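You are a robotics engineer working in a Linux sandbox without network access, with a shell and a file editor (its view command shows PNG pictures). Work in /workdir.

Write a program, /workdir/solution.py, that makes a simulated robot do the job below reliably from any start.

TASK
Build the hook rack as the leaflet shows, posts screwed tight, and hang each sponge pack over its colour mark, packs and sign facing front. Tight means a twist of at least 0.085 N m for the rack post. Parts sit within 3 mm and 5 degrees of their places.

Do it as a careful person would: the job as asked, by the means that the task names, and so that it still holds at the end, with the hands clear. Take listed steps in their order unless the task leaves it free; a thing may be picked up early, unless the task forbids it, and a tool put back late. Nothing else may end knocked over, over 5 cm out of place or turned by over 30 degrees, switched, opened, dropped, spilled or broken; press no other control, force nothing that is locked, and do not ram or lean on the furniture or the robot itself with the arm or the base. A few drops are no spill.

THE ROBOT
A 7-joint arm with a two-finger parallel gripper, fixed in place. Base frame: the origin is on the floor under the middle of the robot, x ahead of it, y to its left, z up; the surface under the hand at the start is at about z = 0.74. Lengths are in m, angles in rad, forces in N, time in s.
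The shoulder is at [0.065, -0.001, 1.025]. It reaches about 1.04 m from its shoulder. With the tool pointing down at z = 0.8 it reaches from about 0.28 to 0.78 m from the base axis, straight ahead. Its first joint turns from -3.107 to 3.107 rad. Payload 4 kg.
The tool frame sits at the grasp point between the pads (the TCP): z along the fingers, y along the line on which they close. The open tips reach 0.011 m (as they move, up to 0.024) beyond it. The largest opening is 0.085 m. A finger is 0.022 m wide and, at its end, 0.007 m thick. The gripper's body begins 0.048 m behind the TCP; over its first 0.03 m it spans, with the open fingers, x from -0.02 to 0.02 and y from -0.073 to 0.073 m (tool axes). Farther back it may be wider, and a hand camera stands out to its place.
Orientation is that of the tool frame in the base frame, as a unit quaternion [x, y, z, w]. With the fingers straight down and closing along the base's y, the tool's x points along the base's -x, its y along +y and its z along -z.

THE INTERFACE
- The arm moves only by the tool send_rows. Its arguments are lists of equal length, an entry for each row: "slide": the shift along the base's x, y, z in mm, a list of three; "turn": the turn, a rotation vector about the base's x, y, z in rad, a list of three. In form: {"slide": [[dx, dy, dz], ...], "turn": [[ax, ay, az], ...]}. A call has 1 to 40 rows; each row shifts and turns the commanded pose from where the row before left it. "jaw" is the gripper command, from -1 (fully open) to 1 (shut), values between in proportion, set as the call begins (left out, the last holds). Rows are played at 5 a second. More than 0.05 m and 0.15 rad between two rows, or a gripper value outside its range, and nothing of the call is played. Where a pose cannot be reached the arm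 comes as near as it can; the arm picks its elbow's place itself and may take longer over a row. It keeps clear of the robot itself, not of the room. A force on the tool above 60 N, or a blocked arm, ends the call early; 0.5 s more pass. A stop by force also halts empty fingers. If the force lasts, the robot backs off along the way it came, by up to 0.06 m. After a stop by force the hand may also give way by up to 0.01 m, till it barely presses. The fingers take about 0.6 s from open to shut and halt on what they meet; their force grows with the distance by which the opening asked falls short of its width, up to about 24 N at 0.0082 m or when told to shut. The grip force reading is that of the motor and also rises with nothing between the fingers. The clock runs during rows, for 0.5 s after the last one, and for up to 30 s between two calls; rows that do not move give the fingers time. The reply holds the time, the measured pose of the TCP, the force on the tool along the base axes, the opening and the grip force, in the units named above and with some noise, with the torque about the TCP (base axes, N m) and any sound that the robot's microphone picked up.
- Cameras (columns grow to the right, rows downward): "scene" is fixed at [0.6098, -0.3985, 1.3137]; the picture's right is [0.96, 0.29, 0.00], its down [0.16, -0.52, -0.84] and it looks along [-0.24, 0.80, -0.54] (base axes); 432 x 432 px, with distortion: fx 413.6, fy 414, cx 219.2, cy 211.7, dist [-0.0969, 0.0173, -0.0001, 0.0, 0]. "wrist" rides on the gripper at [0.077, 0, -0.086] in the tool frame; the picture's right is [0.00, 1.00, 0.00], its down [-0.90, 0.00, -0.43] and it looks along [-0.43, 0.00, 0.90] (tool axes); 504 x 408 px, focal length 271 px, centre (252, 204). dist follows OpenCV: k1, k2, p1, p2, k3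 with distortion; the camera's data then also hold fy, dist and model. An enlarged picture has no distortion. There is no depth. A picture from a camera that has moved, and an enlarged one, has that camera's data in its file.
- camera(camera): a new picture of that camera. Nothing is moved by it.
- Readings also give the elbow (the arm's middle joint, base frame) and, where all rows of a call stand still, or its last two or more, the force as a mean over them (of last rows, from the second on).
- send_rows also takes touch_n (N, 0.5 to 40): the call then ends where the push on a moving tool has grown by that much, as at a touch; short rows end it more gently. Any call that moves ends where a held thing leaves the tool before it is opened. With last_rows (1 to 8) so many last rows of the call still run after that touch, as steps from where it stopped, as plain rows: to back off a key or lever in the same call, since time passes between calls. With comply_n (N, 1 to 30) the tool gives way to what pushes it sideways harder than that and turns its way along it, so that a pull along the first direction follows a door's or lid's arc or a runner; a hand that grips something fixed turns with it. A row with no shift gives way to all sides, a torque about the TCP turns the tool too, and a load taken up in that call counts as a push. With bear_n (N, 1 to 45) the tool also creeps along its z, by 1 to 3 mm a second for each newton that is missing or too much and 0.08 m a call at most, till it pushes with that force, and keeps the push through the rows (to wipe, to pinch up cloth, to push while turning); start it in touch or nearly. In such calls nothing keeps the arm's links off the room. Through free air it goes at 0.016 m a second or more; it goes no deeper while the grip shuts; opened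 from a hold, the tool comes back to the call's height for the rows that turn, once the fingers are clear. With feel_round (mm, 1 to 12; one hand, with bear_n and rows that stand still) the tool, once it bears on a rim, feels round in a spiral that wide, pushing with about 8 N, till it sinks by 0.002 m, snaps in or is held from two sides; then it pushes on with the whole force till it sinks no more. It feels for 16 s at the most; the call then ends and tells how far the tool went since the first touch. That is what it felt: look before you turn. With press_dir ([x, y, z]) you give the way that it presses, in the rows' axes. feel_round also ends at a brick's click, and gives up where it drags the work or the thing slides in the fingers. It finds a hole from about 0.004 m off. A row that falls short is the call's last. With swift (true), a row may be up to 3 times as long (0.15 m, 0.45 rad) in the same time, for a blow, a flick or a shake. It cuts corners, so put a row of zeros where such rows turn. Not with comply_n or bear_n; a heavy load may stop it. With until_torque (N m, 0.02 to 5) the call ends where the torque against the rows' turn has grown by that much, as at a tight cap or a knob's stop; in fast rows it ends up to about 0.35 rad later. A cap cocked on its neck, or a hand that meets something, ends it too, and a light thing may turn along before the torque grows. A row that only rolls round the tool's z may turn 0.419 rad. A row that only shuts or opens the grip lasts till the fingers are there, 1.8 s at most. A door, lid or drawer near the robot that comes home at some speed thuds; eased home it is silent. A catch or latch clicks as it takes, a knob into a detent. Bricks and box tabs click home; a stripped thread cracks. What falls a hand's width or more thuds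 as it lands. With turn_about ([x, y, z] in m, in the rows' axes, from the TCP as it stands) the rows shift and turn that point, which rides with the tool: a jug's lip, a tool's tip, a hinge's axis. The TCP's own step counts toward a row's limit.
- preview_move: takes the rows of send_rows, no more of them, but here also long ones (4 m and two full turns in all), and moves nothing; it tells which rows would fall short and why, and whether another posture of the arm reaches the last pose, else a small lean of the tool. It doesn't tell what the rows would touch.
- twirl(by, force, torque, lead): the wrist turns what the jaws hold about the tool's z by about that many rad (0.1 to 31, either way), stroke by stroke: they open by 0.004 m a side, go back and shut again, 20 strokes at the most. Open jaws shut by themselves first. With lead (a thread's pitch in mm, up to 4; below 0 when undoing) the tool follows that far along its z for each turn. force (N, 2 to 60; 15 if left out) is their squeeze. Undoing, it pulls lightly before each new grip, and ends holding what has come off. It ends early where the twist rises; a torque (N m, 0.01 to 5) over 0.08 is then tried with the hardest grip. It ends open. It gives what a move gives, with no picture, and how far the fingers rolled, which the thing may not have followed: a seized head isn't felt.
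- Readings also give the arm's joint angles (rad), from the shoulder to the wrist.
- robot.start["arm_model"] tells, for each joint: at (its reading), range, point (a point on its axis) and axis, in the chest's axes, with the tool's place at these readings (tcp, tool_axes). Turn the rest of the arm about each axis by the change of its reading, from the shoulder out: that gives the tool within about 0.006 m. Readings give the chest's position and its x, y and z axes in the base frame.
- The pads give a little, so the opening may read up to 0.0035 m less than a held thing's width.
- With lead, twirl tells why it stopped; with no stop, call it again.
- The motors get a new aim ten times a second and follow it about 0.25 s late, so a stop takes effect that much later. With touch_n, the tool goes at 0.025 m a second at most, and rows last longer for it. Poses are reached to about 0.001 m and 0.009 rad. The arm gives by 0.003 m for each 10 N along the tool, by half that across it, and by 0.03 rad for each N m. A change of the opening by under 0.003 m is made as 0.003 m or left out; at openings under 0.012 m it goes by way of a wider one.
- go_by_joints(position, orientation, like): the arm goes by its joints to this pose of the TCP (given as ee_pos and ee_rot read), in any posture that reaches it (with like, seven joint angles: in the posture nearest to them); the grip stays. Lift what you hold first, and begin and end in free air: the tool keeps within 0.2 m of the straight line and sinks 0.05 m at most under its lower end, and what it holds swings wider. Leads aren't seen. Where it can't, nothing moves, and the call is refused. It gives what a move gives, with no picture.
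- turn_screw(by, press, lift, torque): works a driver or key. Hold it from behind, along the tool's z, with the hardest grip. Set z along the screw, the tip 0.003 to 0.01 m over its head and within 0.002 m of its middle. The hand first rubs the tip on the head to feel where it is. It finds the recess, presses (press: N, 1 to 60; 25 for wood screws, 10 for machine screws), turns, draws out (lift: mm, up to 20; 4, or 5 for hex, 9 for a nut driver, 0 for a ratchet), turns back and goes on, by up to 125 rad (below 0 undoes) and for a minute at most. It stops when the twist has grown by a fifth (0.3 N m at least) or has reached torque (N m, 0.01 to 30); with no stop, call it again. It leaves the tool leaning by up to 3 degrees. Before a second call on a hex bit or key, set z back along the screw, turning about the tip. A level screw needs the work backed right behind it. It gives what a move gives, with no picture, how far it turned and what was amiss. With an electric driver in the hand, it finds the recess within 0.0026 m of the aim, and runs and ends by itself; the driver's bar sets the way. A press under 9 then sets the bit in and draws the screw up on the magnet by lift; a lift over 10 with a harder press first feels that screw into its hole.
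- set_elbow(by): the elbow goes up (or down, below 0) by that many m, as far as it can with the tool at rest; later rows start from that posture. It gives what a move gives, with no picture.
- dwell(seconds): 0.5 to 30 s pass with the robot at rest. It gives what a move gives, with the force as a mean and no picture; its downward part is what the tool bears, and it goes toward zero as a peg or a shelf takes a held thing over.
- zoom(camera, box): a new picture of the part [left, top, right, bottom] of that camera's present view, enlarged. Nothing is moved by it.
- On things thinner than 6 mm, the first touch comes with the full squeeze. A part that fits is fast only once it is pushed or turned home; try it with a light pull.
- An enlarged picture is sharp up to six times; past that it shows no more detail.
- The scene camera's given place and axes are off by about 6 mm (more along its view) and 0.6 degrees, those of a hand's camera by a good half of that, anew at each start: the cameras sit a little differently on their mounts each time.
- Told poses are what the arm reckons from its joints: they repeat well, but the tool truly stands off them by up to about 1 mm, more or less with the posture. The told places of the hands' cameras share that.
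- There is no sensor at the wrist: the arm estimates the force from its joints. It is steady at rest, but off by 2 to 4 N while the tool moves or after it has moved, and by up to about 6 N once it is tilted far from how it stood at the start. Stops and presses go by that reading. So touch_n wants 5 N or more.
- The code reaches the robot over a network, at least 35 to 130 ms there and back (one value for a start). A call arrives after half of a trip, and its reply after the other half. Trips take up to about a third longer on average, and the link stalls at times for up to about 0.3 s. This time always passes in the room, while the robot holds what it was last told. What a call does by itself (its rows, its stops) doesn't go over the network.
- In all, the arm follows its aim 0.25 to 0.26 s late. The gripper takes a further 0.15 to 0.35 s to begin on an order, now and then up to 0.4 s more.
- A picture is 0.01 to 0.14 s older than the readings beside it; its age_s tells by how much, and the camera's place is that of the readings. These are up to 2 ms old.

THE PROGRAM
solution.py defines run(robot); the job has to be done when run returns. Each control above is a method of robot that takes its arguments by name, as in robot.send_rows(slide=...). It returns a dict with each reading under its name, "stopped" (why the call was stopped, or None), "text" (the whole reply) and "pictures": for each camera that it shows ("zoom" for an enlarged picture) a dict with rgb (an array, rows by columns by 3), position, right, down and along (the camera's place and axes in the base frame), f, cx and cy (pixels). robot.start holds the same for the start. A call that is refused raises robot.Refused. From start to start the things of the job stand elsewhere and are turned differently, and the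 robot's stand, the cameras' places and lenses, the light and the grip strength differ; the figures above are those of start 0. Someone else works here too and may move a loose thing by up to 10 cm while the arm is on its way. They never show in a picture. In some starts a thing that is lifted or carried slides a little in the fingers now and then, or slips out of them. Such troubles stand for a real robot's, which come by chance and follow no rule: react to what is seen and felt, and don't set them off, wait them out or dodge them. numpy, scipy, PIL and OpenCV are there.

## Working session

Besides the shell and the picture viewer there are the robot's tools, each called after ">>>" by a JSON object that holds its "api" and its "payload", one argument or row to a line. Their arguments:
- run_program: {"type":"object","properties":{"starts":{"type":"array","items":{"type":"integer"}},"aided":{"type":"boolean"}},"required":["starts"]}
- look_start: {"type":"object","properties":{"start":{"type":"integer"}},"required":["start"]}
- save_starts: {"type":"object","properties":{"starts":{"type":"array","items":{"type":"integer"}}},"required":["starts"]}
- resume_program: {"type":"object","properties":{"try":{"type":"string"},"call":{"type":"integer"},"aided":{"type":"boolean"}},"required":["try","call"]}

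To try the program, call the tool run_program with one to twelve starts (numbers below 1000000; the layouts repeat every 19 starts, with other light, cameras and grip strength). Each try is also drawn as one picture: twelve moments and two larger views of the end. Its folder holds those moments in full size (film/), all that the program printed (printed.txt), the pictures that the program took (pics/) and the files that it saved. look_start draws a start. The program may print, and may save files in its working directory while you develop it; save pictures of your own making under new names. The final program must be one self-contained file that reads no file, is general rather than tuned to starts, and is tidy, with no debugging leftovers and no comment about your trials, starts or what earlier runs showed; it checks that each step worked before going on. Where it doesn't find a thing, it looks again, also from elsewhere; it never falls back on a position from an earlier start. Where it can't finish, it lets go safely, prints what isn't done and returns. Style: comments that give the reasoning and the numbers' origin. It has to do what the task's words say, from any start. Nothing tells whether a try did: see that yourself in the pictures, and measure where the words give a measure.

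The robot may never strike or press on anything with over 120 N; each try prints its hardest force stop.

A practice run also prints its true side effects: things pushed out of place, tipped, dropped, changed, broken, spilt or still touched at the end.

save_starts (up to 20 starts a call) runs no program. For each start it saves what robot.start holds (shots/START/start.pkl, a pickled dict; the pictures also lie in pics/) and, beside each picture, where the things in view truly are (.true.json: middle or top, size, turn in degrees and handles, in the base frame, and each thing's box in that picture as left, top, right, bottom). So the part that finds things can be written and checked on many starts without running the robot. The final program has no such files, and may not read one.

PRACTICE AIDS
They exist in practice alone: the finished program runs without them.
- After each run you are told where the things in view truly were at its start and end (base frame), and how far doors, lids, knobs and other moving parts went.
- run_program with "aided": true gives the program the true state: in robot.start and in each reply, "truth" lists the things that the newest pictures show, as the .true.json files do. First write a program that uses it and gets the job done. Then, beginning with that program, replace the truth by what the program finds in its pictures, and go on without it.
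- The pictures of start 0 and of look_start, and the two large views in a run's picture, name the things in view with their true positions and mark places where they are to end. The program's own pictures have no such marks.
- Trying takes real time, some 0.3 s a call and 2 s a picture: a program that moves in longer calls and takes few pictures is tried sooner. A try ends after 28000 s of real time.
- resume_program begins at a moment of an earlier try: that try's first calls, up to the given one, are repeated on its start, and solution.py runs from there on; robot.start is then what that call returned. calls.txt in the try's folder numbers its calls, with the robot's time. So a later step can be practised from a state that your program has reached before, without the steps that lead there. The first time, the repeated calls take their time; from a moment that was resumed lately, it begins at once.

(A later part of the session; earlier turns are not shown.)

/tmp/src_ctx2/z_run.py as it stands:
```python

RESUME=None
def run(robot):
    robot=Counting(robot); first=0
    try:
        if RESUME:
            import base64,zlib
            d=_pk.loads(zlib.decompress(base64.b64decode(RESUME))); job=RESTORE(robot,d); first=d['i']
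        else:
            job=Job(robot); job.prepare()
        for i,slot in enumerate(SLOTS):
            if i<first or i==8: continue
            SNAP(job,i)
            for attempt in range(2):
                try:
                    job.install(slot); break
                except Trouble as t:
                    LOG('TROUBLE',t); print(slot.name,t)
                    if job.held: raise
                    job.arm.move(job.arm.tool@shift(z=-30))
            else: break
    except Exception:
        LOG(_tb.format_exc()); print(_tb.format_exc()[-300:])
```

```bash
cd /workdir && cat src/g_scene.py
```

```text
# ---------------------------------------------------------------- what is where

def resting(shape, about_x=0, about_y=0):
    """The shape turned by these degrees, with its lowest point at height 0."""
    R = turn(Y * about_y * DEG) @ turn(X * about_x * DEG)
    return shift(z=-apply(R, shape.corners)[:, 2].min()) @ R


class Grip:
    """A way to hold a part: the tool's pose in the part's frame.

    The fingertips end depth beyond the point and come from above, but for a lean (in degrees) about
    the line on which they close. They open by play on each side first. Not every grip will do for
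    fitting the part. To reach a thin part far out, the hand may take it askew, tipped toward one
    pad: the part rights itself between the pads as they close.
    """

    def __init__(self, point, closing, lean, width, depth, cost, fits, play, skew):
        approach = turn(closing * lean * DEG)[:3, :3] @ -Z
        self.tool = pose(point + approach * (depth - fingertip(width)), frame(approach, closing))
        self.take = self.tool @ turn(X * skew * DEG, Z * (fingertip(width) - 8))
        self.width, self.gap, self.fits = width, width + 2 * play, fits
        self.cost = cost + abs(lean) / 40 + abs(skew) / 10 + (8 - play) / 6


def grips(point, closing, leans, width, depth, cost=0.0, fits=True, skews=(0,)):
    """Grips with the camera on either side, and with ample or little room for the fingers."""
    return [Grip(np.array(point), side * closing, side * lean, width, depth, cost, fits, play, skew)
            for lean in leans for side in (1, -1) for play in (8, 4) for skew in skews]


def either(*angles):
    return sorted({*angles, *(-a for a in angles)})


class Kind:
    """A kind of part.

    rests lists the ways in which it may lie, the usual ones first, each with the turn about the
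    vertical after which its edges look the same. spins are the turns about its own z that make no
    difference to the job. sure is the least share of edges that a clear view of it confirms. back is
    how far from a grip the fingertips are well above the whole part. front gives points of its
    printed face that are pale and points that are coloured; on its back they aren't both. glint is a
    shape with the edges that show best from afar.
    """

    def __init__(self, name, shape, rests, sure, back=0, holds=(), spins=(0,), front=None, glint=None):
        self.name, self.shape, self.rests, self.sure, self.back = name, shape, rests, sure, back
        self.holds, self.spins, self.front, self.glint = holds, spins, front, glint or shape
        self.middle = (shape.corners.min(0) + shape.corners.max(0)) / 2

    @cached_property
    def grips(self):
        """Those of the holds in which the open hand stays clear of the part itself."""
        return [grip for grip in self.holds
                if hand(round(grip.gap)).distance(apply(inv(grip.take), self.shape.cloud)).min() > 1.5]


HALF, FULL = np.pi, 2 * np.pi
# A post can be screwed in only if it is held from above. Leaning grips, near its centre of mass,
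# serve to stand it up or to fetch it from afar.
POSTS = Kind("post", POST, [(resting(POST), 0), (resting(POST, 94), FULL)], 0.33, 75,
             grips((0, 0, 96), X, [0], 14, 0)
             + grips((0, 0, 100), X, either(30, 45), 14, 10, 0.5, False)
             + grips((0, 0, 55), X, either(40, 50, 60, 75), 14, 2, 0, False)
             + grips((0, 0, 55), X, either(90, 105, 120, 135), 14, 5, 0, False)
             + [g for z in (32, 80, 100) for g in grips((0, 0, z), X, either(60, 90, 120, 140), 14, 4, 2, False)],
             spins=np.arange(24) * 15 * DEG,
             glint=Shape([rod((0, 0, 0), (0, 0, 14), 15), rod((0, 0, 14), (0, 0, SHOULDER), 5),
                          rod((0, 0, SHOULDER), (0, 0, POST_HEIGHT), 3.2)], step=1))
# Bar and sign are held off their middle, toward the camera, so that it sees one of the rings.
BARS = Kind("bar", BAR, [(resting(BAR), HALF), (resting(BAR, 90), FULL), (resting(BAR, 180), HALF)], 0.6, 45,
            [g for x in (-42, 42) for g in grips((x, 0, 3), Y, [0], 6, 0)
             + grips((x, 0, 6), Y, either(0, 15, 30), 6, 0, 0.2, skews=either(0, 7, 14)) if g.tool[0, 0] * x > 0], spins=(0, HALF))
SIGNS = Kind("sign", SIGN, [(resting(SIGN), HALF), (resting(SIGN, 101), FULL)], 0.6, 50,
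             [g for x in (-42, 42) for g in grips((x, 0, 22), Y, either(0, 15, 30), 4, 0, skews=either(0, 7, 14))
              if g.tool[0, 0] * x > 0],
             front=([(x, -2, 28) for x in (-98, -82, 82, 98)], [(x, -2, 40) for x in (-62, -55, 55, 62)]))
PACKS = Kind("pack", PACK, [(resting(PACK), HALF), (resting(PACK, 90), FULL), (resting(PACK, 0, 90), FULL)], 0.5, 58,
             grips((0, 0, 54), X, either(0, 5, 10, 15, 30, 45, 60), 44, 6)
             + grips((0, 0, 32), X, either(75, 90, 110, 130), 44, 6, 1, False, either(0, 15))
             + grips((0, 0, 35), Y, either(0, 30, 45, 60, 90, 110, 130), 30, 6, 1, False, either(0, 15)),
             front=([(x, -15, z) for x in (-11, 11) for z in (37, 42)],
                    [(x, -15, z) for x in (-3, 3) for z in (17, 20)]))
# A hook is held across its saddle, with the fingertips short of its rod.
HOOKS = Kind("hook", HOOK, [(resting(HOOK, *angles), FULL) for angles in ((4, 0), (0, 90), (0, -90), (-9, 180))],
             0.44, 45,
             grips((0, 0, ROD_Z), Y, either(0, 15, 30, 45, 60), 12.6, -4.7)
             + [g for x in (-10, 10) for g in grips((x, 0, ROD_Z), Y, either(0, 15), 12.6, -4.7, 0.6)]
             + grips((0, 0, 2), Y, either(90), 12.6, 3, 0, False)
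             + grips((0, 0, ROD_Z), Y, either(120, 135), 12.6, -3.8, 0, False)
             + grips((0, 0, -5), X, either(0, 20), 16, 6, 1, False)
             + grips((0, -28, ROD_Z), X, either(0, 20), 3.5, 2.5, 1.2, False))
HOLDERS = Kind("holder", HOLDER, [(resting(HOLDER), FULL)], 0.5)
STOCK = ((SIGNS, 1), (BARS, 1), (PACKS, 3), (POSTS, 2), (HOLDERS, 1), (HOOKS, 3))


class Thing:
    """A part with its pose, and how well the last pictures of it matched."""

    def __init__(self, kind, T, score=1.0):
        self.kind, self.pose, self.score = kind, T, score
        self.colour, self.faced = None, not kind.front  # faced: whether its front is told from its back
        self.snags = 0  # how often no grip was found for it; its like go first, which may make room

    @property
    def middle(self):
        return apply(self.pose, self.kind.middle)

    @property
    def solid(self):
        return self.kind.shape.moved(self.pose)

    def overlaps(self, other):
        """Whether the two would have to pass through each other. Unlike parts may nest closely."""
        near = 0.5 if other.kind is self.kind else -1.5
        return (other.solid.distance(apply(self.pose, self.kind.shape.cloud[::3])) < near).mean() > 0.12

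    def settled(self, steps):
        """The pose in which it would come to rest on the table and on some level boxes."""
        T, shape = self.pose, self.kind.shape
        for _ in range(2):
            points, middle = apply(T, np.vstack([shape.corners, shape.cloud[::7]])), apply(T, self.kind.middle)
            ground = np.max([np.where((np.abs(apply(inv(P), points)) < half)[:, :2].all(1), P[2, 3] + half[2], TABLE)
                             for P, half, _ in steps], axis=0)
            # As low as it can sink, tilting a little, with no point under the ground.
            rise = np.column_stack([np.ones(len(points)), np.cross(points - middle, Z)[:, :2]])
            lift, *tilt = linprog([1, 0, 0], -rise, points[:, 2] - ground,
                                  bounds=[(None, None), (-0.15, 0.15), (-0.15, 0.15)]).x
            T = shift(z=lift) @ turn((*tilt, 0), middle) @ T
        return T

    def remeasured(self, views, others, closely=False):
        """The part as these views show it.

        From afar only a hook is taken to lean on things. A close look also tries the part further
        along its length, since a long part's edges match nearly as well when it has been shifted.
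        """
        free = 6 if closely or self.kind is HOOKS else 1
        length = np.eye(3)[np.ptp(self.kind.shape.corners, axis=0).argmax()]
        guesses = [self.pose @ pose(d * length) for d in ((0, -6, 6, -12, 12) if closely else (0,))]
        return Thing(self.kind, *best_fit(self.kind.shape, guesses, views, (3, 3, free, free, free, 3),
                                          (3, 1.5, 0.7), others, jolts=25 * closely))

    def read_print(self, views, others):
        """Turn the pose so that the print is on its front, if the views make that plain."""
        evidence = 0.0
        for view, side in itertools.product(views, (1, -1)):
            points = apply(self.pose, np.array(self.kind.front) * [1, side, 1])
            squarely = -side * self.pose[:3, 1] @ unit(view.eye - self.middle)
            if squarely > 0.25 and view.shows(points.reshape(-1, 3), others).all():
                rgb = view.colours(points) + 1
                pale, coloured = (1 - rgb.min(2) / rgb.max(2)).mean(1)
                evidence += side * squarely * np.clip(0.65 - pale / coloured, -0.35, 0.35)
        self.faced = abs(evidence) > 0.08  # a square view of one face is worth 0.35
        if self.faced and evidence < 0:
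            self.pose = self.pose @ turn(Z * HALF)


def best_views(views, thing, others=None):
    """The five finest of the views that show most of a thing."""
    cloud = thing.kind.shape.cloud
    points = apply(thing.pose, cloud[np.linspace(0, len(cloud) - 1, 40).astype(int)])
    return sorted((v for v in views if v.shows(points, others).mean() > 0.45),
                  key=lambda v: np.linalg.norm(v.eye - thing.middle) / v.focal)[:5]


def hue(views, points, others=None):
    """The most strongly coloured of what the points show, as a direction that shade and glare don't change."""
    rgb = np.vstack([view.colours(points[None])[0][view.shows(points, others)] for view in views])
    rgb = rgb[np.argsort(np.ptp(rgb, axis=1))[len(rgb) // 2:]]
    return unit(np.median(unit(rgb - rgb.mean(1, keepdims=True)), axis=0))


class Scene:
    """Everything known about the table."""

    def __init__(self, base):
        self.base, self.adrift = base, False  # adrift: the base has moved since it was measured
        self.leaflet = None
        self.loose, self.fitted = [], {}
        self.clutter = np.zeros((0, 3))
        self.table_colour = None
        self.ground = np.zeros((0, 2))  # points under things that were surely seen to stand on the table
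        self.mirages = []  # matches from afar that a close look didn't bear out

    def things(self, without=None):
        return [t for t in [*self.loose, *self.fitted.values()] if t is not without]

    def shapes(self, without=None):
        return ([(BASE, self.base)] + [(LEAFLET, self.leaflet)] * (self.leaflet is not None)
                + [(t.kind.shape, t.pose) for t in self.things(without)])

    def others(self, without=None):
        """All that may hide a thing."""
        return Shape([solid for shape, T in self.shapes(without) for solid in shape.moved(T).solids])

    def obstacles(self, without=None):
        return np.vstack([self.clutter] + [apply(T, shape.cloud) for shape, T in self.shapes(without)])

    def note_ground(self):
        standing = [thing.solid for thing in self.loose if thing.score > 1.2 * thing.kind.sure]
        corners = np.vstack([s.corners for s in [*standing, BASE.moved(self.base), LEAFLET.moved(self.leaflet)]])
        self.ground = np.vstack([self.ground, corners[corners[:, 2] < TABLE + 6, :2]])

    def on_table(self, points):
        """Which points are surely over the table: those between the things that stand on it."""
        sides = ConvexHull(self.ground).equations
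        return (points[..., :2] @ sides[:, :2].T + sides[:, 2]).max(-1) < 0

    def move_rack(self, base):
        for thing in self.fitted.values():
            thing.pose = base @ inv(self.base) @ thing.pose
        self.base = base

    def remeasure_rack(self, views, slack):
        """Move the base, and all that is fitted to it, to where the views show them."""
        parts = [solid for thing in self.fitted.values() for solid in thing.solid.moved(inv(self.base)).solids]
        rack = Shape(BASE.solids + parts, BASE.drawn, 3)
        others = sum((thing.solid for thing in self.loose), LEAFLET.moved(self.leaflet))
        base, score = fit(rack, self.base, views, (slack, slack, 0.1, 0.01, 0.01, slack / 4),
                          (2 * slack, 1.5, 0.7, 0.5), others)
        LOG('rack', apply(inv(self.base), base[:3, 3]), round(rotvec(base @ inv(self.base))[2] / DEG, 2), round(score, 2))
        self.adrift = score < 0.35  # a true match is about twice as good
        if self.adrift:
            raise Trouble("the rack isn't where it was")
        self.move_rack(base)

    def take_stock(self, views, middle, half):
        """Check the loose parts that the views show, and search them for the ones that are missing."""
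        for thing in list(self.loose):
            others = self.others(thing)
            near = best_views(views, thing, others)
            if len(near) > 1:
                now = thing.remeasured(near, others)
                thing.pose, thing.score = now.pose, now.score
                if now.score < 0.7 * thing.kind.sure:
                    self.loose.remove(thing)
        field = Field(views, middle, half, self.table_colour)
        for shape, T in self.shapes():
            field.explain(shape, T, flat=shape in (BASE, HOLDER))
        for kind, count in STOCK:
            missing = count - sum(t.kind is kind for t in self.things())
            if kind is HOOKS and missing > 0:
                field.ignore_wider(26)  # a hook's saddle is 22 mm at most
            for thing in self.identify(field, kind, missing) if missing > 0 else []:
                if kind is PACKS:
                    thing.colour = hue(best_views(views, thing), apply(thing.pose, PACK.cloud[::5]))
                self.loose.append(thing)
                field.explain(kind.shape, thing.pose, flat=kind is HOLDERS)
        LOG('stock', *[f'{t.kind.name}{t.middle[0]:.0f},{t.middle[1]:.0f},{t.middle[2]:.0f}:{t.score:.2f}' for t in self.loose])
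        return field

    def guesses(self, field, kind, count):
        """Lists of poses at which parts of a kind may lie, the likeliest list first."""
        holders = [thing for thing in self.loose if thing.kind is HOLDERS]
        for holder in holders if kind is HOOKS else []:
            yield [holder.pose @ shift(x, 0, RAIL) @ turn(X * 3 * DEG) for x in range(-55, 56, 5)]
        # The plate and the holder's foot are of one height.
        steps = BASE.moved(self.base).solids[:1] + [holder.solid.solids[0] for holder in holders]
        for height, (rest, period) in itertools.product((0, PLATE), kind.rests):
            poses = field.search(kind.glint if period == FULL else kind.shape, shift(z=height) @ rest, count + 8, period)
            # From afar, one end may pass for the other.
            poses += [turn(Z * HALF, apply(T, kind.middle)) @ T for T in poses[:count + 2] if period == FULL]
            settled = [Thing(kind, T).settled(steps) for T in poses]
            yield poses + [S for S, T in zip(settled, poses) if abs(apply(S, kind.middle) - apply(T, kind.middle))[2] > 2]

    def identify(self, field, kind, count):
        """The best matches of a kind that show in two views and don't share their place with anything."""
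        others, taken = self.others(), self.things() + [t for t in self.mirages if t.kind is kind]

        def measured(things, closely):
            seen = [(thing, best_views(field.fine, thing, others)) for thing in things]
            return [thing.remeasured(views, others, closely) for thing, views in seen if len(views) > 1]

        def distinct(things, most):
            best = []
            for thing in sorted(things, key=lambda t: -t.score):
                if len(best) < most and not any(thing.overlaps(t) for t in best + taken):
                    best.append(thing)
            return best

        found = []
        for poses in self.guesses(field, kind, count):
            found = distinct(found + measured([Thing(kind, T) for T in poses], False), count + 3)
            if sum(t.score > kind.sure for t in found) >= count:
                return found[:count]
        # It may lean on something, in none of its usual ways.
        return [t for t in distinct(measured(found, True), count) if t.score > 0.75 * kind.sure]


def clearance(points, shape, T):
    """How far a shape at a pose stays from the points and from the table, up to 40 mm."""
    points = apply(inv(T), points)
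    points = points[((points > shape.corners.min(0) - 40) & (points < shape.corners.max(0) + 40)).all(1)]
    above = apply(T, shape.corners)[:, 2].min() - TABLE
    return min(40, above, shape.distance(points).min() if len(points) else 40)
```

```bash
cd /workdir && sed -n 1,320p src/h_job.py
```

```text
# ---------------------------------------------------------------- the job

class Slot:
    """A place in the rack for one part, which comes down into it from a height.

    The part is in once it is no more than slack short of its place.
    """

    def __init__(self, name, kind, place, height=0.0, slack=2.0):
        self.name, self.kind, self.place, self.height, self.slack = name, kind, place, height, slack


BAR_Y, BAR_Z = STUDS[0][1], PLATE + SHOULDER + 0.5
SIDES = ("left", "middle", "right")
PACK_Y = -34.0  # the leaflet's view from above has the packs this far in front of the bar
# In the leaflet's order. Each part starts about 10 mm above whatever it goes onto.
# A post sinks onto its stud only as far as the thread's start, about 5 mm above the plate.
SLOTS = ([Slot(f"{side} post", POSTS, shift(x, y, PLATE), 22, 7.5) for side, (x, y) in zip(SIDES[::2], STUDS)]
         + [Slot("bar", BARS, shift(0, BAR_Y, BAR_Z), 47, 5)]
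         + [Slot(f"{side} hook", HOOKS, shift(x, BAR_Y, BAR_Z + NOTCH_FLOOR), 32, 2.2) for side, x in zip(SIDES, MARKS)]
         + [Slot(f"{side} pack", PACKS, shift(x, BAR_Y + PACK_Y, BAR_Z + NOTCH_FLOOR + ROD_Z - 6 - HOLE_Z), 0, 4)
            for side, x in zip(SIDES, MARKS)]
         + [Slot("sign", SIGNS, shift(0, BAR_Y, BAR_Z + BAR_HEIGHT), 29, 6)])
# Where a part won't go on, it is offered again this far aside (mm, mm, degrees), as the fits are close.
OFFERS = ((0, 0, 0), (0, 0.8, 0), (0, -0.8, 0), (1.3, 0, 0), (-1.3, 0, 0), (0, 0, 0.5), (0, 0, -0.5),
          (0, 1.8, 0), (0, -1.8, 0))
HOOK_SAG = 3 * DEG  # the play of its saddle lets a hook dip by this much
RELEASE = 8     # how much wider than a part the fingers open to let it go
TWIST = 0.15    # N m: well over the 0.085 asked for, as the wrist only estimates it
REACH = 695     # how far from its first axis the arm can hold a post upright over a stud
SETBACKS = 25   # the job is given up after so many


class Job:
    def __init__(self, robot):
        self.robot, self.arm = robot, Arm(robot)
        self.scene, self.mark_colours, self.surveyed = None, None, False
        self.held, self.grip, self.hold = None, None, None  # the part, how it is held, its pose in the tool
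        self.setbacks = 0

    # ------------------------------------------------------------ getting about

    def body(self):
        shape = hand(round(self.arm.opening))
        return shape + self.held.kind.shape.moved(self.hold) if self.held else shape

    def play(self, poses, **options):
        stopped = self.arm.play(poses, **options)
        if stopped:
            raise Trouble(f"the arm stopped: {stopped}")

    def move(self, goal, speed=20, **options):
        self.play(glide(self.arm.tool, goal, speed), **options)

    def ways(self, goal):
        """Ways up, across and down to a pose, the lowest first, as the arguments for each leg's glide.

        A part is rather carried round things than high over them, as long as it stays over the table.
        """
        arm = self.arm

        def raised(T, height, upright):
            T = pose((*T[:2, 3], max(T[2, 3], height)), tool_axes(tool_yaw(T)) if upright else T[:3, :3])
            return T if arm.strain(T) < 1.5 else arm.within_reach(T, T[:3, 3])

        lowest, halfway = max(arm.tool[2, 3], goal[2, 3]), (arm.tool + goal)[:3, 3] / 2
        aside = unit(np.cross((goal - arm.tool)[:3, 3], Z))
        bows = [by * aside for by in (0, 50, -50, 100, -100, 150, -150)
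                if by == 0 or self.held and self.scene.on_table(halfway + by * aside)]
        for height, upright in itertools.product([0, *np.arange(lowest, max(lowest, 1100) + 90, 30)], (False, True)):
            up, over = (raised(T, height, upright) if height else T for T in (arm.tool, goal))
            spin = wrap(tool_yaw(over) - tool_yaw(up))
            for spin, bow in itertools.product((spin, spin - np.copysign(FULL, spin)), bows):
                yield [(arm.tool, up), (up, over, spin, bow), (over, goal)]

    def travel(self, goal):
        """Go to a pose by the lowest way that passes well clear of everything."""
        arm, body = self.arm, self.body()
        if arm.flipped and not self.held:
            LOG('flipped', arm.reply['joint angles'])
            arm.unwind(arm.azimuth(arm.tool))
        points = self.scene.obstacles(self.held) if self.scene else np.zeros((0, 3))
        ends = [(T[:3, 3], min(8, clearance(points, body, T) - 1.5)) for T in (arm.tool, goal)]
        if ends[1][1] < 0:
            raise Trouble("there is no room for the hand")

        def clear(T):
            # Near its ends a way may be as tight as they are.
            wanted = min(20, *(room + max(0, np.linalg.norm(T[:3, 3] - end) - 90) / 4 for end, room in ends))
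            return clearance(points, body, T) >= wanted

        for legs in self.ways(goal):
            poses = [T for a, b, *more in legs for T in glide(a, b, 25, *more)]
            if all(map(clear, poses)) and arm.can_follow(poses[1:]):
                self.play([T for a, b, *more in legs for T in glide(a, b, 30 if self.held else 45, *more)])
                arm.raise_elbow()
                if np.linalg.norm((arm.tool - goal)[:3, 3]) > 2:  # as when it set out pressing on something
                    self.move(goal, 8, touch_n=10)
                if np.linalg.norm((arm.tool - goal)[:3, 3]) > 4 or np.linalg.norm(rotvec(arm.tool @ inv(goal))) > 0.04:
                    LOG('missed', (arm.tool - goal)[:3, 3], rotvec(arm.tool @ inv(goal)), arm.reply['joint angles'])
                    raise Trouble("the arm fell short of a pose")
                return
        raise Trouble("no clear way for the hand")

    def look_from(self, point, out, aside, up, pitch=15, yaw=0):
        """Bring the camera to a place given from a point, as the robot faces it; higher if there is no room."""
        azimuth = bearing(point - self.arm.shoulder)
        points, body = self.scene.obstacles(self.held), self.body()
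        for more in range(0, 200, 20):
            eye = point + out * heading(azimuth) + aside * heading(azimuth + HALF / 2) + (up + more) * Z
            T = self.arm.viewpoint(eye, azimuth + yaw * DEG, pitch)
            if self.arm.strain(T) < np.inf and clearance(points, body, T) > 25:
                return self.travel(T)
        raise Trouble("no room to look from")

    # ------------------------------------------------------------ finding things

    def prepare(self):
        """Find the base, calibrate the camera on it, and survey the table."""
        arm = self.arm
        start = arm.azimuth(arm.tool)
        arm.unwind(start)
        arm.jaws(85)
        for radius, swing in itertools.product((520, 620, 430), (-20, -40, 0, -60, 20, -80, 40, 60)):
            azimuth = start + swing * DEG
            self.travel(arm.viewpoint(arm.shoulder * [1, 1, 0] + radius * heading(azimuth) + 1180 * Z, azimuth, 22))
            base = find_base(arm.picture())
            if base is not None:
                break
        else:
            raise Trouble("the base is nowhere to be seen")
        self.scene = scene = Scene(base)
        views, close = [], []
        # From this high the hand clears the posts, and on the robot's side it clears the leaflet.
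        marks = apply(base, np.vstack(BASE.drawn)[:, :3])
        for out, aside, pitch, yaw in ((-130, 0, 25, 0), (-20, 150, 0, 80), (-20, -90, 35, 80), (60, 0, 0, 0),
                                       (-20, -150, 0, -80), (-20, 90, 35, -80)):
            self.look_from(marks.mean(0), out, aside, 320, pitch, yaw)
            views.append(arm.picture())
            close.append(arm.close_up(marks))
        arm.mount, scene.base, score = calibrate(close, arm.close_up(apply(arm.tool, Shape(pads(arm.opening)).corners)), base)
        LOG('mount', arm.mount[:3, 3], rotvec(arm.mount) * 1000, desc(scene.base), score)
        if score < 0.5:
            raise Trouble("the camera's calibration doesn't fit")
        for view in views:
            view.remount(arm.mount)
        scene.table_colour = table_colour(views, scene.base)
        self.mark_colours = [hue(views, apply(scene.base, circle((x, MARK_Y, PLATE), 6)[:, :3])) for x in MARKS]
        self.survey(views)
        self.surveyed = True

    def survey(self, views=(), shift_by=0):
        """Look over the whole table; shift_by moves the viewpoints, to see past what hid something."""
        scene, views = self.scene, list(views)
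        centre = scene.base[:3, 3]
        self.arm.jaws(85)
        for out, aside, pitch in ((20, 280, 18), (20, 0, 18), (20, -280, 18), (-190, -260, 20), (-190, 0, 15), (-190, 260, 20)):
            self.look_from(centre, out + shift_by / 2, aside + shift_by, 400, pitch)
            views.append(self.arm.mosaic())
        middle = pose((*centre[:2], TABLE)) @ turn(Z * bearing(centre - self.arm.shoulder)) @ shift(x=-30)
        half = (340, 520)
        if scene.leaflet is None:
            field = Field(views, middle, half, scene.table_colour, 4)
            field.explain(BASE, scene.base, flat=True)
            guess = field.search(LEAFLET_FOOT, turn(-Z * 135 * DEG), 1, HALF / 2)[0]  # it faces the robot
            scene.leaflet = fit(LEAFLET_FOOT, guess, views, (5, 5, 0.5, 0.3, 0.3, 2), (4, 2, 1))[0]
        scene.clutter = scene.take_stock(views, middle, half).clutter()
        scene.note_ground()

    def find_rack(self):
        """Look for the base again after it has moved."""
        arm, scene, views = self.arm, self.scene, []
        arm.jaws(85)
        for aside in (-110, 110):
            self.look_from(scene.base[:3, 3], -60, aside, 400)
            views.append(arm.picture())
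        for base in (B for B in map(find_base, views) if B is not None):
            scene.move_rack(pose((*base[:2, 3], scene.base[2, 3])) @ turn(Z * bearing(base[:3, 0])))
        scene.remeasure_rack(views, 3)
        self.survey(views)

    def close_ups(self, thing, extra=False):
        """Whole and enlarged pictures of a thing, from its left and right."""
        arm, whole, close = self.arm, [], []
        if arm.opening < 80:
            arm.jaws(85)
        side = np.sign(np.cross(thing.middle - arm.shoulder, arm.tool[:3, 3] - thing.middle)[2]) or 1
        for out, aside, pitch in [(-60, 90 * side, 15), (-60, -90 * side, 15)] + [(90, 0, 0)] * extra:
            self.look_from(thing.middle, out, aside, 220, pitch)
            whole.append(arm.picture())
            close.append(arm.close_up(thing.solid.corners))
        return whole, close

    def face(self, thing, views):
        """Tell a part's front from its back; if these views don't, by looking squarely at its faces."""
        arm, others = self.arm, self.scene.others(thing)
        thing.read_print(views, others)
        normal = apply(turn(-Z * bearing(thing.middle - arm.shoulder)), thing.pose[:3, 1])
        for out, aside, _ in sorted([170 * normal, -170 * normal], key=lambda v: v[0]):
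            if not thing.faced:
                self.look_from(thing.middle, out, aside, 220, 15 - out / 7)
                thing.read_print([arm.close_up(thing.solid.corners)], others)

    def candidates(self, slot):
        """The loose parts that could go into a slot: one that is nearly in it, else upright and plain ones first."""
        things = [t for t in self.scene.loose if t.kind is slot.kind]
        if slot.kind is PACKS:
            wanted = MARKS.index(round(slot.place[0, 3]))
            things = [t for t in things if np.argmax(np.array(self.mark_colours) @ t.colour) == wanted]
        return sorted(things, key=lambda t: (t.snags, not self.nearly_in(t, slot), t.pose[2, 2] < 0.9, -t.score))

    def nearly_in(self, thing, slot):
        return (thing.kind is not POSTS and thing.pose[2, 2] > 0.9
                and np.linalg.norm(thing.pose[:3, 3] - (self.scene.base @ slot.place)[:3, 3]) < 35)

    def confirm(self, thing, again):
        """Measure a loose part closely. If it isn't there, search round its place. Tells whether it is known now."""
        scene = self.scene
        whole, close = self.close_ups(thing, extra=again)
        others = scene.others(thing)
        now = thing.remeasured(close, others, closely=True)
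        LOG('close', thing.kind.name, desc(now.pose), round(now.score, 2), (now.middle - thing.middle))
        if now.score > thing.kind.sure:
            thing.pose, thing.score = now.pose, now.score
            if not thing.faced:
                self.face(thing, close)
            return thing.faced
        scene.loose.remove(thing)
        scene.mirages += [thing] * again
        scene.take_stock(whole, pose((*thing.middle[:2], TABLE)), (170, 170))
        return False

    def locate(self, slot):
        """A loose part for a slot, measured closely just now."""
        self.scene.mirages.clear()
        for attempt in range(7):
            if not self.candidates(slot) or attempt == 4:
                self.survey(shift_by=(0, 70, -70)[(attempt + self.setbacks) % 3])
            for thing in self.candidates(slot)[:1]:
                if self.confirm(thing, attempt > 0):
                    return thing
        raise Trouble(f"no {slot.kind.name} is to be found")

    # ------------------------------------------------------------ planning a grip

    def route(self, slot):
        """The poses through which a part goes into its slot."""
        place = self.scene.base @ slot.place
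        if slot.kind is not PACKS:
            return [shift(z=slot.height) @ place, place]
        # The hole follows the hook's rod over its bent tip, and then sinks onto it.
        hook = self.scene.fitted[slot.name.replace("pack", "hook")].pose
        holes = apply(hook, [np.array(HOOK_TIP) - 26 * Y, np.array(HOOK_TIP) - 6 * Y, HOOK_TIP,
                             (0, BEND_Y, ROD_Z), (0, PACK_Y, ROD_Z), (0, PACK_Y, ROD_Z - 2.7)])
        return [pose(hole - HOLE_Z * Z, place[:3, :3]) for hole in holes]

    def ranked(self, tool, routes):
        """The routes that the arm can take a part along with the tool at that pose on it, the easiest first."""
        arm, costs = self.arm, []
        for route in routes:
            first, last = route[0] @ tool, route[-1] @ tool
            if last[2, 2] < -0.2:  # the hand comes from above
                costs.append((max(map(arm.strain, (first, last, last @ shift(z=-LEAST_BACK))))
                              + abs(arm.posture(last)[3]) / 5 + 2 * (1 + last[2, 2]), route))
        return sorted((c for c in costs if c[0] < 8), key=lambda c: c[0])

    @staticmethod
    def first_clear(kind, tool, ranked, points, shut, opened):
        """The first of these routes that has room for the hand, also as it opens and draws back."""
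        for cost, route in ranked[:40]:
            tools = [P @ tool for P in route]
            if (all(clearance(points, hand(round(shut)), T) > 1.5 for T in tools[::-1])
                    and all(clearance(points, hand(round(opened)), tools[-1] @ shift(z=-back)) > 2
                            for back in np.linspace(0, kind.back, 6))):
                return cost, route
        return np.inf, None

    def plan(self, thing, routes, fitting):
        """The easiest grip that takes a part from where it lies along one of the routes.

        Gives the grip, the part's pose as it is to be gripped, and the route; or None.
        """
        kind, points = thing.kind, self.scene.obstacles(thing)
        spins = [turn(Z * spin) for spin in kind.spins]
        starts = [[thing.pose @ S] for S in spins]
        routes = [[P @ S for P in route] for route in routes for S in spins]
        options = []
        for grip in (grip for grip in kind.grips if grip.fits or not fitting):
            cost, start = self.first_clear(kind, grip.take, self.ranked(grip.take, starts), points, grip.width, grip.gap)
            options.append((grip.cost + cost, grip, start))
        best, least = None, np.inf
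        for cost, grip, start in sorted(options, key=lambda option: option[0]):
            if cost >= least - 0.3:  # no better one is to come, or hardly
                break
            more, route = self.first_clear(kind, grip.tool, self.ranked(grip.tool, routes), points,
                                           grip.width, grip.width + RELEASE)
            if cost + more < least:
                best, least = (grip, start[0], route), cost + more
        LOG('plan', kind.name, fitting, round(least, 2), best and (best[0].width, best[0].gap, best[0].take[:3, 2].round(2), np.array(self.arm.posture(best[1] @ best[0].take)), np.array(self.arm.posture(best[2][-1] @ best[0].tool))))
        return best

    def parking(self, thing, rest, keep_free=None):
        """Routes down onto free places of the table, at which the part will be easy to take again."""
        arm, kind, points = self.arm, thing.kind, self.scene.obstacles(thing)
        if keep_free is not None:
            points = np.vstack([points, keep_free])
        rest = shift(*-apply(rest, kind.middle)[:2]) @ rest
        azimuth = bearing(self.scene.base[:3, 3] - arm.shoulder)
        spots = np.array([arm.shoulder * [1, 1, 0] + radius * heading(azimuth + swing) + TABLE * Z
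                          for radius in range(300, 660, 25) for swing in np.arange(-400, 400, 25) / radius])
        spots = spots[self.scene.on_table(spots)]
        room = [min(60, np.linalg.norm((points - spot)[:, :2], axis=1).min()) for spot in spots]
        chosen = []
        for i in np.argsort([np.linalg.norm(spot - thing.middle) / 20 - r for spot, r in zip(spots, room)])[:200]:
            if all(np.linalg.norm(spots[i] - other) > 45 for other in chosen) and len(chosen) < 12:
                chosen.append(spots[i])
        yaws = [0] if kind is POSTS and rest[2, 2] > 0.9 else np.arange(12) * FULL / 12
        places = [pose(spot) @ turn(Z * yaw) @ rest for spot in chosen for yaw in yaws]
```

```bash
cd /workdir && sed -n 320,620p src/h_job.py; cat src/y_debug.py src/z_run.py
```

```text
        places = [pose(spot) @ turn(Z * yaw) @ rest for spot in chosen for yaw in yaws]
        low = points[points[:, 2] < TABLE + 20]
        # Grips with which the part can later be stood upright, or else be turned from its back on its side.
        onward = [(turn(Z * spin) @ grip.take, grip.gap) for grip in kind.grips for spin in kind.spins
                  if grip.tool[2, 2] < -0.64 or rest[2, 2] < -0.5]

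        def handy(P):
            return any(T[2, 2] < -0.6 and arm.strain(T) < 0.5 and clearance(points, hand(round(gap)), T) > 2.5
                       for T, gap in ((P @ tool, gap) for tool, gap in onward))

        return [[shift(z=25) @ P, P] for P in places
                if self.scene.on_table(apply(P, kind.shape.corners)).all()
                and clearance(points, kind.shape, shift(z=16) @ P) > 15
                and kind.shape.distance(apply(inv(P), low)).min() > 12 and handy(P)]

    def rests(self, thing):
        """The ways to set a part down: upright if possible, else more so than it lies, else as it lies."""
        shape, as_it_lies = thing.kind.shape, pose(axes=thing.pose[:3, :3])
        better = [rest for rest, _ in thing.kind.rests[1:] if rest[2, 2] > thing.pose[2, 2] + 0.5]
        rests = [thing.kind.rests[0][0], *better, shift(z=-apply(as_it_lies, shape.corners)[:, 2].min()) @ as_it_lies]
        # A hook is let go just above the table, as the fingertips may reach lower than it does.
        return [shift(z=2.5 * (thing.kind is HOOKS)) @ rest for rest in rests]

    # ------------------------------------------------------------ handling a part

    def squeeze(self):
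        """The opening to ask for. A pack is a light carton: 4 mm under its width gives about 7 N."""
        return self.grip.width - 4 if self.held.kind is PACKS else 0

    def holding(self):
        return self.held is not None and self.squeeze() + 1.5 < self.arm.opening < self.grip.width + 3

    def pick(self, thing, grip, start):
        arm, kind = self.arm, thing.kind
        grip.cost += 0.5  # so that another grip gets its turn if this one keeps failing
        arm.jaws(grip.gap)
        self.travel(arm.drawn_back(start @ grip.take, kind.back))
        for back, speed in ((15, 10), (0, 4)):
            # The part may have been moved since it was last seen.
            view = arm.close_up(apply(start, kind.shape.corners))
            others = self.scene.others(thing)
            if len(view.edges(kind.shape, start, others)) > 30:  # else the fingers hide it
                start, score = fit(kind.shape, start, [view], (1.5, 1.5, 0.2, 0.1, 0.1, 1), (2, 1, 0.5), others)
                LOG('hover', back, desc(start), round(score, 2))
                if score < 0.65 * kind.sure:
                    raise Trouble(f"the {kind.name} isn't where it was")
            self.move(start @ grip.take @ shift(z=-back), speed, touch_n=8)
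        self.held, self.grip, self.hold = thing, grip, inv(grip.tool)
        arm.jaws(self.squeeze())
        LOG('closed', arm.opening, arm.reply['grasp_force'], arm.force)
        if not self.holding() or arm.opening < grip.width - 4:
            self.held = None
            arm.jaws(grip.gap)
            raise Trouble(f"the fingers didn't close on the {kind.name}")
        grip.cost -= 0.5

    def carry(self, P):
        """Lift the held part, see how it lies in the fingers, and take it to a pose."""
        self.move(shift(z=30) @ self.arm.tool, 8)
        self.measure_hold()
        self.travel(P @ inv(self.hold))

    def measure_hold(self):
        """See how the part lies in the fingers now. Between flat pads it can only slide and swivel."""
        arm, kind = self.arm, self.held.kind
        if not self.holding():
            raise Trouble(f"the {kind.name} has slipped out of the fingers")
        T = arm.tool @ self.hold
        view = arm.close_up(apply(T, kind.shape.corners))
        pads = apply(arm.tool, (0, 0, fingertip(arm.opening) - 8))
        guesses = [shift(z=-slide) @ turn(arm.tool[:3, 1] * swivel * DEG, pads) @ T
                   for slide in (0, 4, 8) for swivel in (0, -5, 5)]
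        T, score = best_fit(kind.shape, guesses, [view], (3, 0.3, 3, 0.5, 4, 0.5), (3, 1.5, 0.7, 0.4),
                            self.scene.others(self.held), arm.tool[:3, :3], pads)
        D = inv(arm.tool) @ T @ self.grip.tool  #DBG
        LOG('hold', apply(D, Z * (fingertip(arm.opening) - 8)) - Z * (fingertip(arm.opening) - 8), rotvec(D) / DEG, round(score, 2))
        if score < 0.65 * kind.sure:
            raise Trouble(f"the {kind.name} doesn't lie in the fingers as it should")
        self.hold = inv(arm.tool) @ T
        return view

    def follow(self, route, force=7):
        """Take the held part slowly along a route, up to a touch. Gives the tool poses that it passed."""
        arm = self.arm
        tools = [arm.tool] + [P @ inv(self.hold) for P in route]
        poses = [T for a, b in zip(tools, tools[1:]) for T in glide(a, b, 3)]
        arm.play(poses, touch_n=force)
        return poses[:1 + np.argmin([np.linalg.norm((T - arm.tool)[:3, 3]) for T in poses])]

    def let_go(self):
        arm, thing = self.arm, self.held
        thing.pose, self.held = arm.tool @ self.hold, None
        arm.jaws(self.grip.width + RELEASE)
        self.move(arm.drawn_back(arm.tool, thing.kind.back), 8)

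    def set_down(self, route):
        """Lower the held part onto the table. The route's end is aimed past, as only a touch is sure."""
        self.measure_hold()
        self.follow([route[0], shift(z=-0.5) @ route[-1]], 5)
        self.let_go()

    def park(self, thing, keep_free=None):
        """Move a part to a free place, for when it is in the way or no grip takes it straight to its slot."""
        for rest in self.rests(thing):
            plan = self.plan(thing, self.parking(thing, rest, keep_free), False)
            if plan:
                grip, start, route = plan
                self.pick(thing, grip, start)
                self.carry(route[0])
                thing.score = 1.0  # the first choice among its like from now on
                return self.set_down(route)
        thing.snags += 1
        raise Trouble(f"there is no way to grip the {thing.kind.name}")

    def free_hand(self):
        """Leave the hand empty and clear after a setback."""
        arm, thing = self.arm, self.held
        if self.holding():
            tool, points = inv(self.hold), self.scene.obstacles(thing)
            for rest in self.rests(thing):
                routes = [[P @ turn(Z * spin) for P in route]
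                          for route in self.parking(thing, rest) for spin in thing.kind.spins]
                _, route = self.first_clear(thing.kind, tool, self.ranked(tool, routes), points,
                                            arm.opening, arm.opening + RELEASE)
                if route:
                    self.travel(route[0] @ tool)
                    break
            self.follow([shift(z=TABLE - arm.tool[2, 3]) @ arm.tool @ self.hold], 5)
            return self.let_go()
        if thing:  # it has dropped, so it is first looked for on the table below
            self.held, thing.pose = None, pose((*arm.tool[:2, 3], TABLE)) @ thing.kind.rests[0][0]
            thing.faced = not thing.kind.front
            arm.jaws(self.grip.gap)
        arm.move(arm.drawn_back(arm.tool, 60), 10)

    # ------------------------------------------------------------ fitting a part

    def farthest_stud(self, base):
        return max(np.linalg.norm((apply(base, (*stud, 0)) - self.arm.shoulder)[:2]) for stud in STUDS)

    def fetch_base(self):
        """Draw the base nearer, by as little as lets the upright hand reach over both studs with ease."""
        arm, scene = self.arm, self.scene
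        # Two fingertips behind its far edge steer it like a wheelbarrow.
        far = np.sign((scene.base[:3, 3] - arm.shoulder) @ scene.base[:3, 1])
        goals = [scene.base @ turn(Z * yaw * DEG / 2) @ shift(y=-far * way) @ turn(Z * yaw * DEG / 2)
                 for way in range(10, 47, 4) for yaw in sorted(range(-12, 13, 2), key=abs)]
        goal = min(goals, key=lambda B: max(self.farthest_stud(B), REACH - 30))
        for thing in list(scene.loose):
            if thing.kind.holds and BASE.distance(apply(inv(goal) @ thing.pose, thing.kind.shape.cloud)).min() < 12:
                if not (thing in scene.loose and self.confirm(thing, False)):
                    raise Trouble(f"the {thing.kind.name} before the base isn't where it was")
                self.park(thing, apply(goal, BASE.cloud))
        arm.jaws(70)
        points = scene.obstacles()
        tools = [pose((0, far * (BASE.corners[:, 1].max() + 11), 3), frame(turn(X * far * lean * DEG)[:3, :3] @ -Z, side * X))
                 @ shift(z=-fingertip(70)) for lean in (0, 6, 12, 18) for side in (1, -1)]
        behind = scene.base @ shift(y=far * 8)
        tool = min(tools, key=lambda T: arm.strain(shift(z=30) @ behind @ T) + abs(arm.posture(behind @ T)[3]) / 5
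                   + 9 * (clearance(points, hand(70), behind @ T) < 1))
        self.travel(shift(z=30) @ behind @ tool)
        self.move(behind @ tool, 4, touch_n=8)
        # It takes up to 20 N to slide the base.
        arm.play(glide(arm.tool, scene.base @ tool, 3) + glide(scene.base @ tool, goal @ tool, 3), touch_n=36)
        scene.adrift = True
        self.move(pose(far * 6 * goal[:3, 1]) @ arm.tool, 4)
        self.move(shift(z=30) @ arm.tool, 10)
        self.find_rack()
        if self.farthest_stud(scene.base) > REACH:
            raise Trouble("the base is still too far away")

    def install(self, slot):
        scene = self.scene
        for _ in range(4):
            thing = self.locate(slot)
            # A part that is on already, but not in its place, needs only the route's last step.
            first = -2 if self.nearly_in(thing, slot) else 0
            plan = self.plan(thing, [self.route(slot)[first:]], True)
            if plan:
                break
            self.park(thing)
        else:
            raise Trouble(f"no grip takes the {thing.kind.name} to its place")
        grip, start, route = plan
        spin = inv(self.route(slot)[-1]) @ route[-1]
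        self.pick(thing, grip, start)
        if first:
            self.follow(route[:1], 14)
        else:
            self.carry(route[0])
        self.insert(slot, first, spin)
        self.let_go()
        scene.loose.remove(thing)
        thing.pose, scene.fitted[slot.name] = self.route(slot)[-1], thing
        whole, close = self.close_ups(thing)
        scene.remeasure_rack(whole, 2)
        self.check(slot, close)

    def insert(self, slot, first, spin):
        """Bring the held part from the start of its route into its slot."""
        arm, thing = self.arm, self.held

        def short_of(P):
            if not self.holding():
                return 0.0  # it may well have dropped into its place, which the check will show
            self.measure_hold()
            return np.linalg.norm((arm.tool @ self.hold - P)[:3, 3])

        for x, y, yaw in OFFERS:
            view = self.measure_hold()
            thing.pose = arm.tool @ self.hold
            self.scene.remeasure_rack([view, arm.picture()], 1)
            route = [P @ shift(x, y) @ turn(Z * yaw * DEG) @ spin for P in self.route(slot)[first:]]
            passed = self.follow(route)
            short = short_of(route[-1])
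            LOG('short', round(short, 2), np.linalg.norm((arm.tool - route[-1] @ inv(self.hold))[:3, 3]).round(2), arm.force)
            if slot.slack < short < slot.height - 15:  # it is on, but rubs
                self.follow(route[-1:], 14)
                short = short_of(route[-1])
                LOG('pushed', round(short, 2), arm.force)
            if short < slot.slack and (slot.kind is not POSTS or self.screw(short)):
                return
            arm.play(passed[::-1])
        raise Trouble(f"the {slot.name} won't go on")

    def screw(self, short):
        """Screw the held post down by that much. Tells whether it came tight on the plate."""
        arm, start = self.arm, self.arm.tool
        for _ in range(3):  # the thread has about seven turns, and a call makes about four
            stopped = arm.note(self.robot.twirl(by=31, force=20, torque=TWIST, lead=1.25))
            LOG("twirl", arm.reply["time_s"], round(start[2, 3] - arm.tool[2, 3], 2), short, arm.reply["torque"], arm.reply["text"].split("chest axes")[1][54:].replace("\n", "; "))
            if stopped:
                return True
        arm.jaws(0)
        return False

    def check(self, slot, views):
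        """Measure a fitted part. One that isn't in its place counts as loose again."""
        scene, thing = self.scene, self.scene.fitted[slot.name]
        place = scene.base @ slot.place @ turn(X * HOOK_SAG * (slot.kind is HOOKS))
        now = thing.remeasured(views, scene.others(thing), closely=True)
        off = now.middle - apply(place, slot.kind.middle)
        turned = (angle_between(now.pose[:3, 2], Z) if slot.kind is POSTS
                  else np.linalg.norm(rotvec(inv(place) @ now.pose)))
        D = inv(place) @ now.pose  #DBG
        LOG('CHECK', slot.name, off @ place[:3, :3], rotvec(D) / DEG, round(np.linalg.norm(off), 1), round(now.score, 2), self.arm.reply['time_s'])
        # A little inside the 3 mm and 5 degrees that are allowed. Heights are harder to measure from above.
        good = (now.score > 0.8 * slot.kind.sure and np.hypot(*off[:2]) < 2.6 and abs(off[2]) < 3
                and turned < 4.4 * DEG)
        if not good or slot.kind in (HOOKS, PACKS):  # these hang freely; the others are held by their fits
            thing.pose = now.pose
        if not good:
            scene.loose.append(scene.fitted.pop(slot.name))
            raise Trouble(f"the {slot.name} isn't in its place")

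    def inspect(self):
        """Look the finished rack over, as later steps may have upset earlier ones."""
        scene, views = self.scene, []
        middle = apply(scene.base, (0, 0, BAR_Z - 20))
        corners = np.vstack([thing.solid.corners for thing in scene.fitted.values()])
        for aside in (-110, 0, 110):
            self.look_from(middle, -90, aside, 230, 20)
            views.append(self.arm.close_up(corners))
        scene.remeasure_rack(views, 1)
        for slot in SLOTS[::-1]:
            self.check(slot, views)

    def undone(self):
        return [slot for slot in SLOTS if not self.scene or slot.name not in self.scene.fitted]

    def build(self):
        """Do the job, starting afresh from the first open step after each setback. Tells whether it is done."""
        while self.setbacks < SETBACKS:
            try:
                if self.setbacks:
                    self.free_hand()
                if not self.surveyed:
                    self.prepare()
                if self.scene.adrift:
                    self.find_rack()
                if not self.scene.fitted and self.farthest_stud(self.scene.base) > REACH:
                    self.fetch_base()
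                for slot in self.undone():
                    SNAP(self, SLOTS.index(slot))
                    self.install(slot)
                self.inspect()
                return True
            except (Trouble, self.robot.Refused) as trouble:
                LOG('TROUBLE', trouble)
                print(f"Setback: {str(trouble)[:70]}")
                self.setbacks += 1
        return False

import pickle as _pk, traceback as _tb
_ST={'robot':None,'n':0,'truth':[],'views':[]}
INJECT={}
_RNG=np.random.default_rng()
def desc(T): return f"{T[:3,3].round(1)} yaw {bearing(T[:3,0])/DEG:.1f} z{T[:3,2].round(3)}"
def LOG(*a):
    np.set_printoptions(precision=2,suppress=True,linewidth=200)
    if _ST['robot'] is None: print(*a)
    else: print(f"[{_ST['n']}]",*a,file=open('log.txt','a'))
def MARK(s): LOG('MARK',s)
def KEEP(view,picture):
    if _ST['robot'] is not None:
        _pk.dump(dict(pic={k:v for k,v in picture.items() if k!='rgb'},jpg=cv2.imencode('.png',picture['rgb'])[1],tool=view.tool,opening=view.opening,mount=inv(view.told)@view.camera),open(f"v{_ST['n']:04d}.pkl",'wb'))
def TRUTH(t): return ''
class Counting:
    def __init__(s,r): s.r=r; s.start=r.start; s.Refused=r.Refused; _ST['robot']=r
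    def __getattr__(s,k):
        f=getattr(s.r,k)
        def g(**kw):
            _ST['n']+=1
            job=_ST.get('job')
            if k=='send_rows' and job is not None:
                if job.held is None: _ST['fuse']=None
                elif _ST.get('fuse') is None:
                    _ST['fuse']=int(_RNG.integers(3,55)) if _RNG.random()<INJECT.get(job.held.kind.name,0) and _ST.get('drops',0)<INJECT.get('max',99) else 10**6
                elif 'touch_n' not in kw or job.held.kind is PACKS:
                    n=len(kw['slide'])
                    if n>_ST['fuse'] and n>3:
                        m=max(1,_ST['fuse']); f(slide=kw['slide'][:m],turn=kw['turn'][:m]); _ST['n']+=1
                        r=f(slide=[[0,0,0]]*3,turn=[[0,0,0]]*3,jaw=float(1-(job.grip.width+12)/42.5))
                        _ST['fuse']=10**6; _ST['drops']=_ST.get('drops',0)+1
                        LOG('INJECT',job.held.kind.name,apply(inv(job.scene.base),1000*np.array(r['ee_pos'])).round())
                        return dict(r,stopped='test drop')
                    _ST['fuse']-=n
            return f(**kw)
        return g
def SNAP(job,i):
    K={k.name:k for k,_ in STOCK}
    def th(t): return (t.kind.name,t.pose,t.score,t.colour,t.faced)
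    s=job.scene; a=job.arm
    d=dict(n=_ST['n'],i=i,base=s.base,leaflet=s.leaflet,loose=[th(t) for t in s.loose],fitted={k:th(t) for k,t in s.fitted.items()},clutter=s.clutter.astype(np.float16),tc=s.table_colour,marks=job.mark_colours,ground=s.ground,
           arm={k:getattr(a,k) for k in ('shoulder','upper','fore','wrist','mount','lens')})
    _pk.dump(d,open(f'snap{i}_{job.setbacks}.pkl' if job.setbacks else f'snap{i}.pkl','wb')); LOG('SNAP',i,job.setbacks,'time',a.reply['time_s'])
def RESTORE(robot,d):
    K={k.name:k for k,_ in STOCK}
    def th(x):
        t=Thing(K[x[0]],x[1],x[2]); t.colour=x[3]; t.faced=x[4] if len(x)>4 else t.faced; return t
    job=Job.__new__(Job); a=Arm.__new__(Arm); a.robot=job.robot=robot; a.__dict__.update(d['arm']); job.arm=a
    job.held=job.grip=job.hold=None; job.surveyed=True; job.setbacks=0; _ST['n']=d['n']
    if robot is not None:
        a.note(robot.send_rows(slide=[[0,0,0]],turn=[[0,0,0]])); a.whole=View(robot.camera(camera='wrist')['pictures']['wrist']); a.size=np.array([504,408])
    s=job.scene=Scene(d['base']); s.leaflet=d['leaflet']; s.loose=[th(x) for x in d['loose']]; s.fitted={k:th(x) for k,x in d['fitted'].items()}
    s.clutter=d['clutter'].astype(float); s.table_colour=d['tc']; job.mark_colours=d['marks']
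    if 'ground' in d: s.ground=d['ground']
    else: s.note_ground()
    return job
def REPORT(job):
    job.look_from(apply(job.scene.base,(0,0,100)),-170,0,260,35)
    r=job.robot.camera(camera='wrist'); T=r.get('truth') or []; job.arm.view(r['pictures']['wrist'])
    b=[t for t in T if t['name']=='hook rack base']
    if not b: return
    B=pose(1000*np.array(b[0]['centre'])-11*Z)@turn(Z*b[0]['yaw']*DEG)
    LOG('TRUE',*[f"{t['name'].split()[-1]}{apply(inv(B),1000*np.array(t['centre'])).round().astype(int).tolist()}y{wrap((t['yaw']-b[0]['yaw'])*DEG)/DEG:.0f}t{t.get('tilt')}".replace(' ','') for t in T if t['name'].split()[-1] in ('hook','pack','sign','bar','post')])

RESUME=None
def run(robot):
    global SETBACKS
    SETBACKS=6
    robot=Counting(robot)
    try:
        if RESUME:
            import base64,zlib
            d=_pk.loads(zlib.decompress(base64.b64decode(RESUME))); job=RESTORE(robot,d)
        else:
            job=Job(robot)
        _ST['job']=job
        print('DONE' if job.build() else ('NOT DONE',job.undone()[0].name if job.undone() else ''))
        SNAP(job,99); REPORT(job)
    except Exception:
        LOG(_tb.format_exc()); print(_tb.format_exc()[-300:])
```

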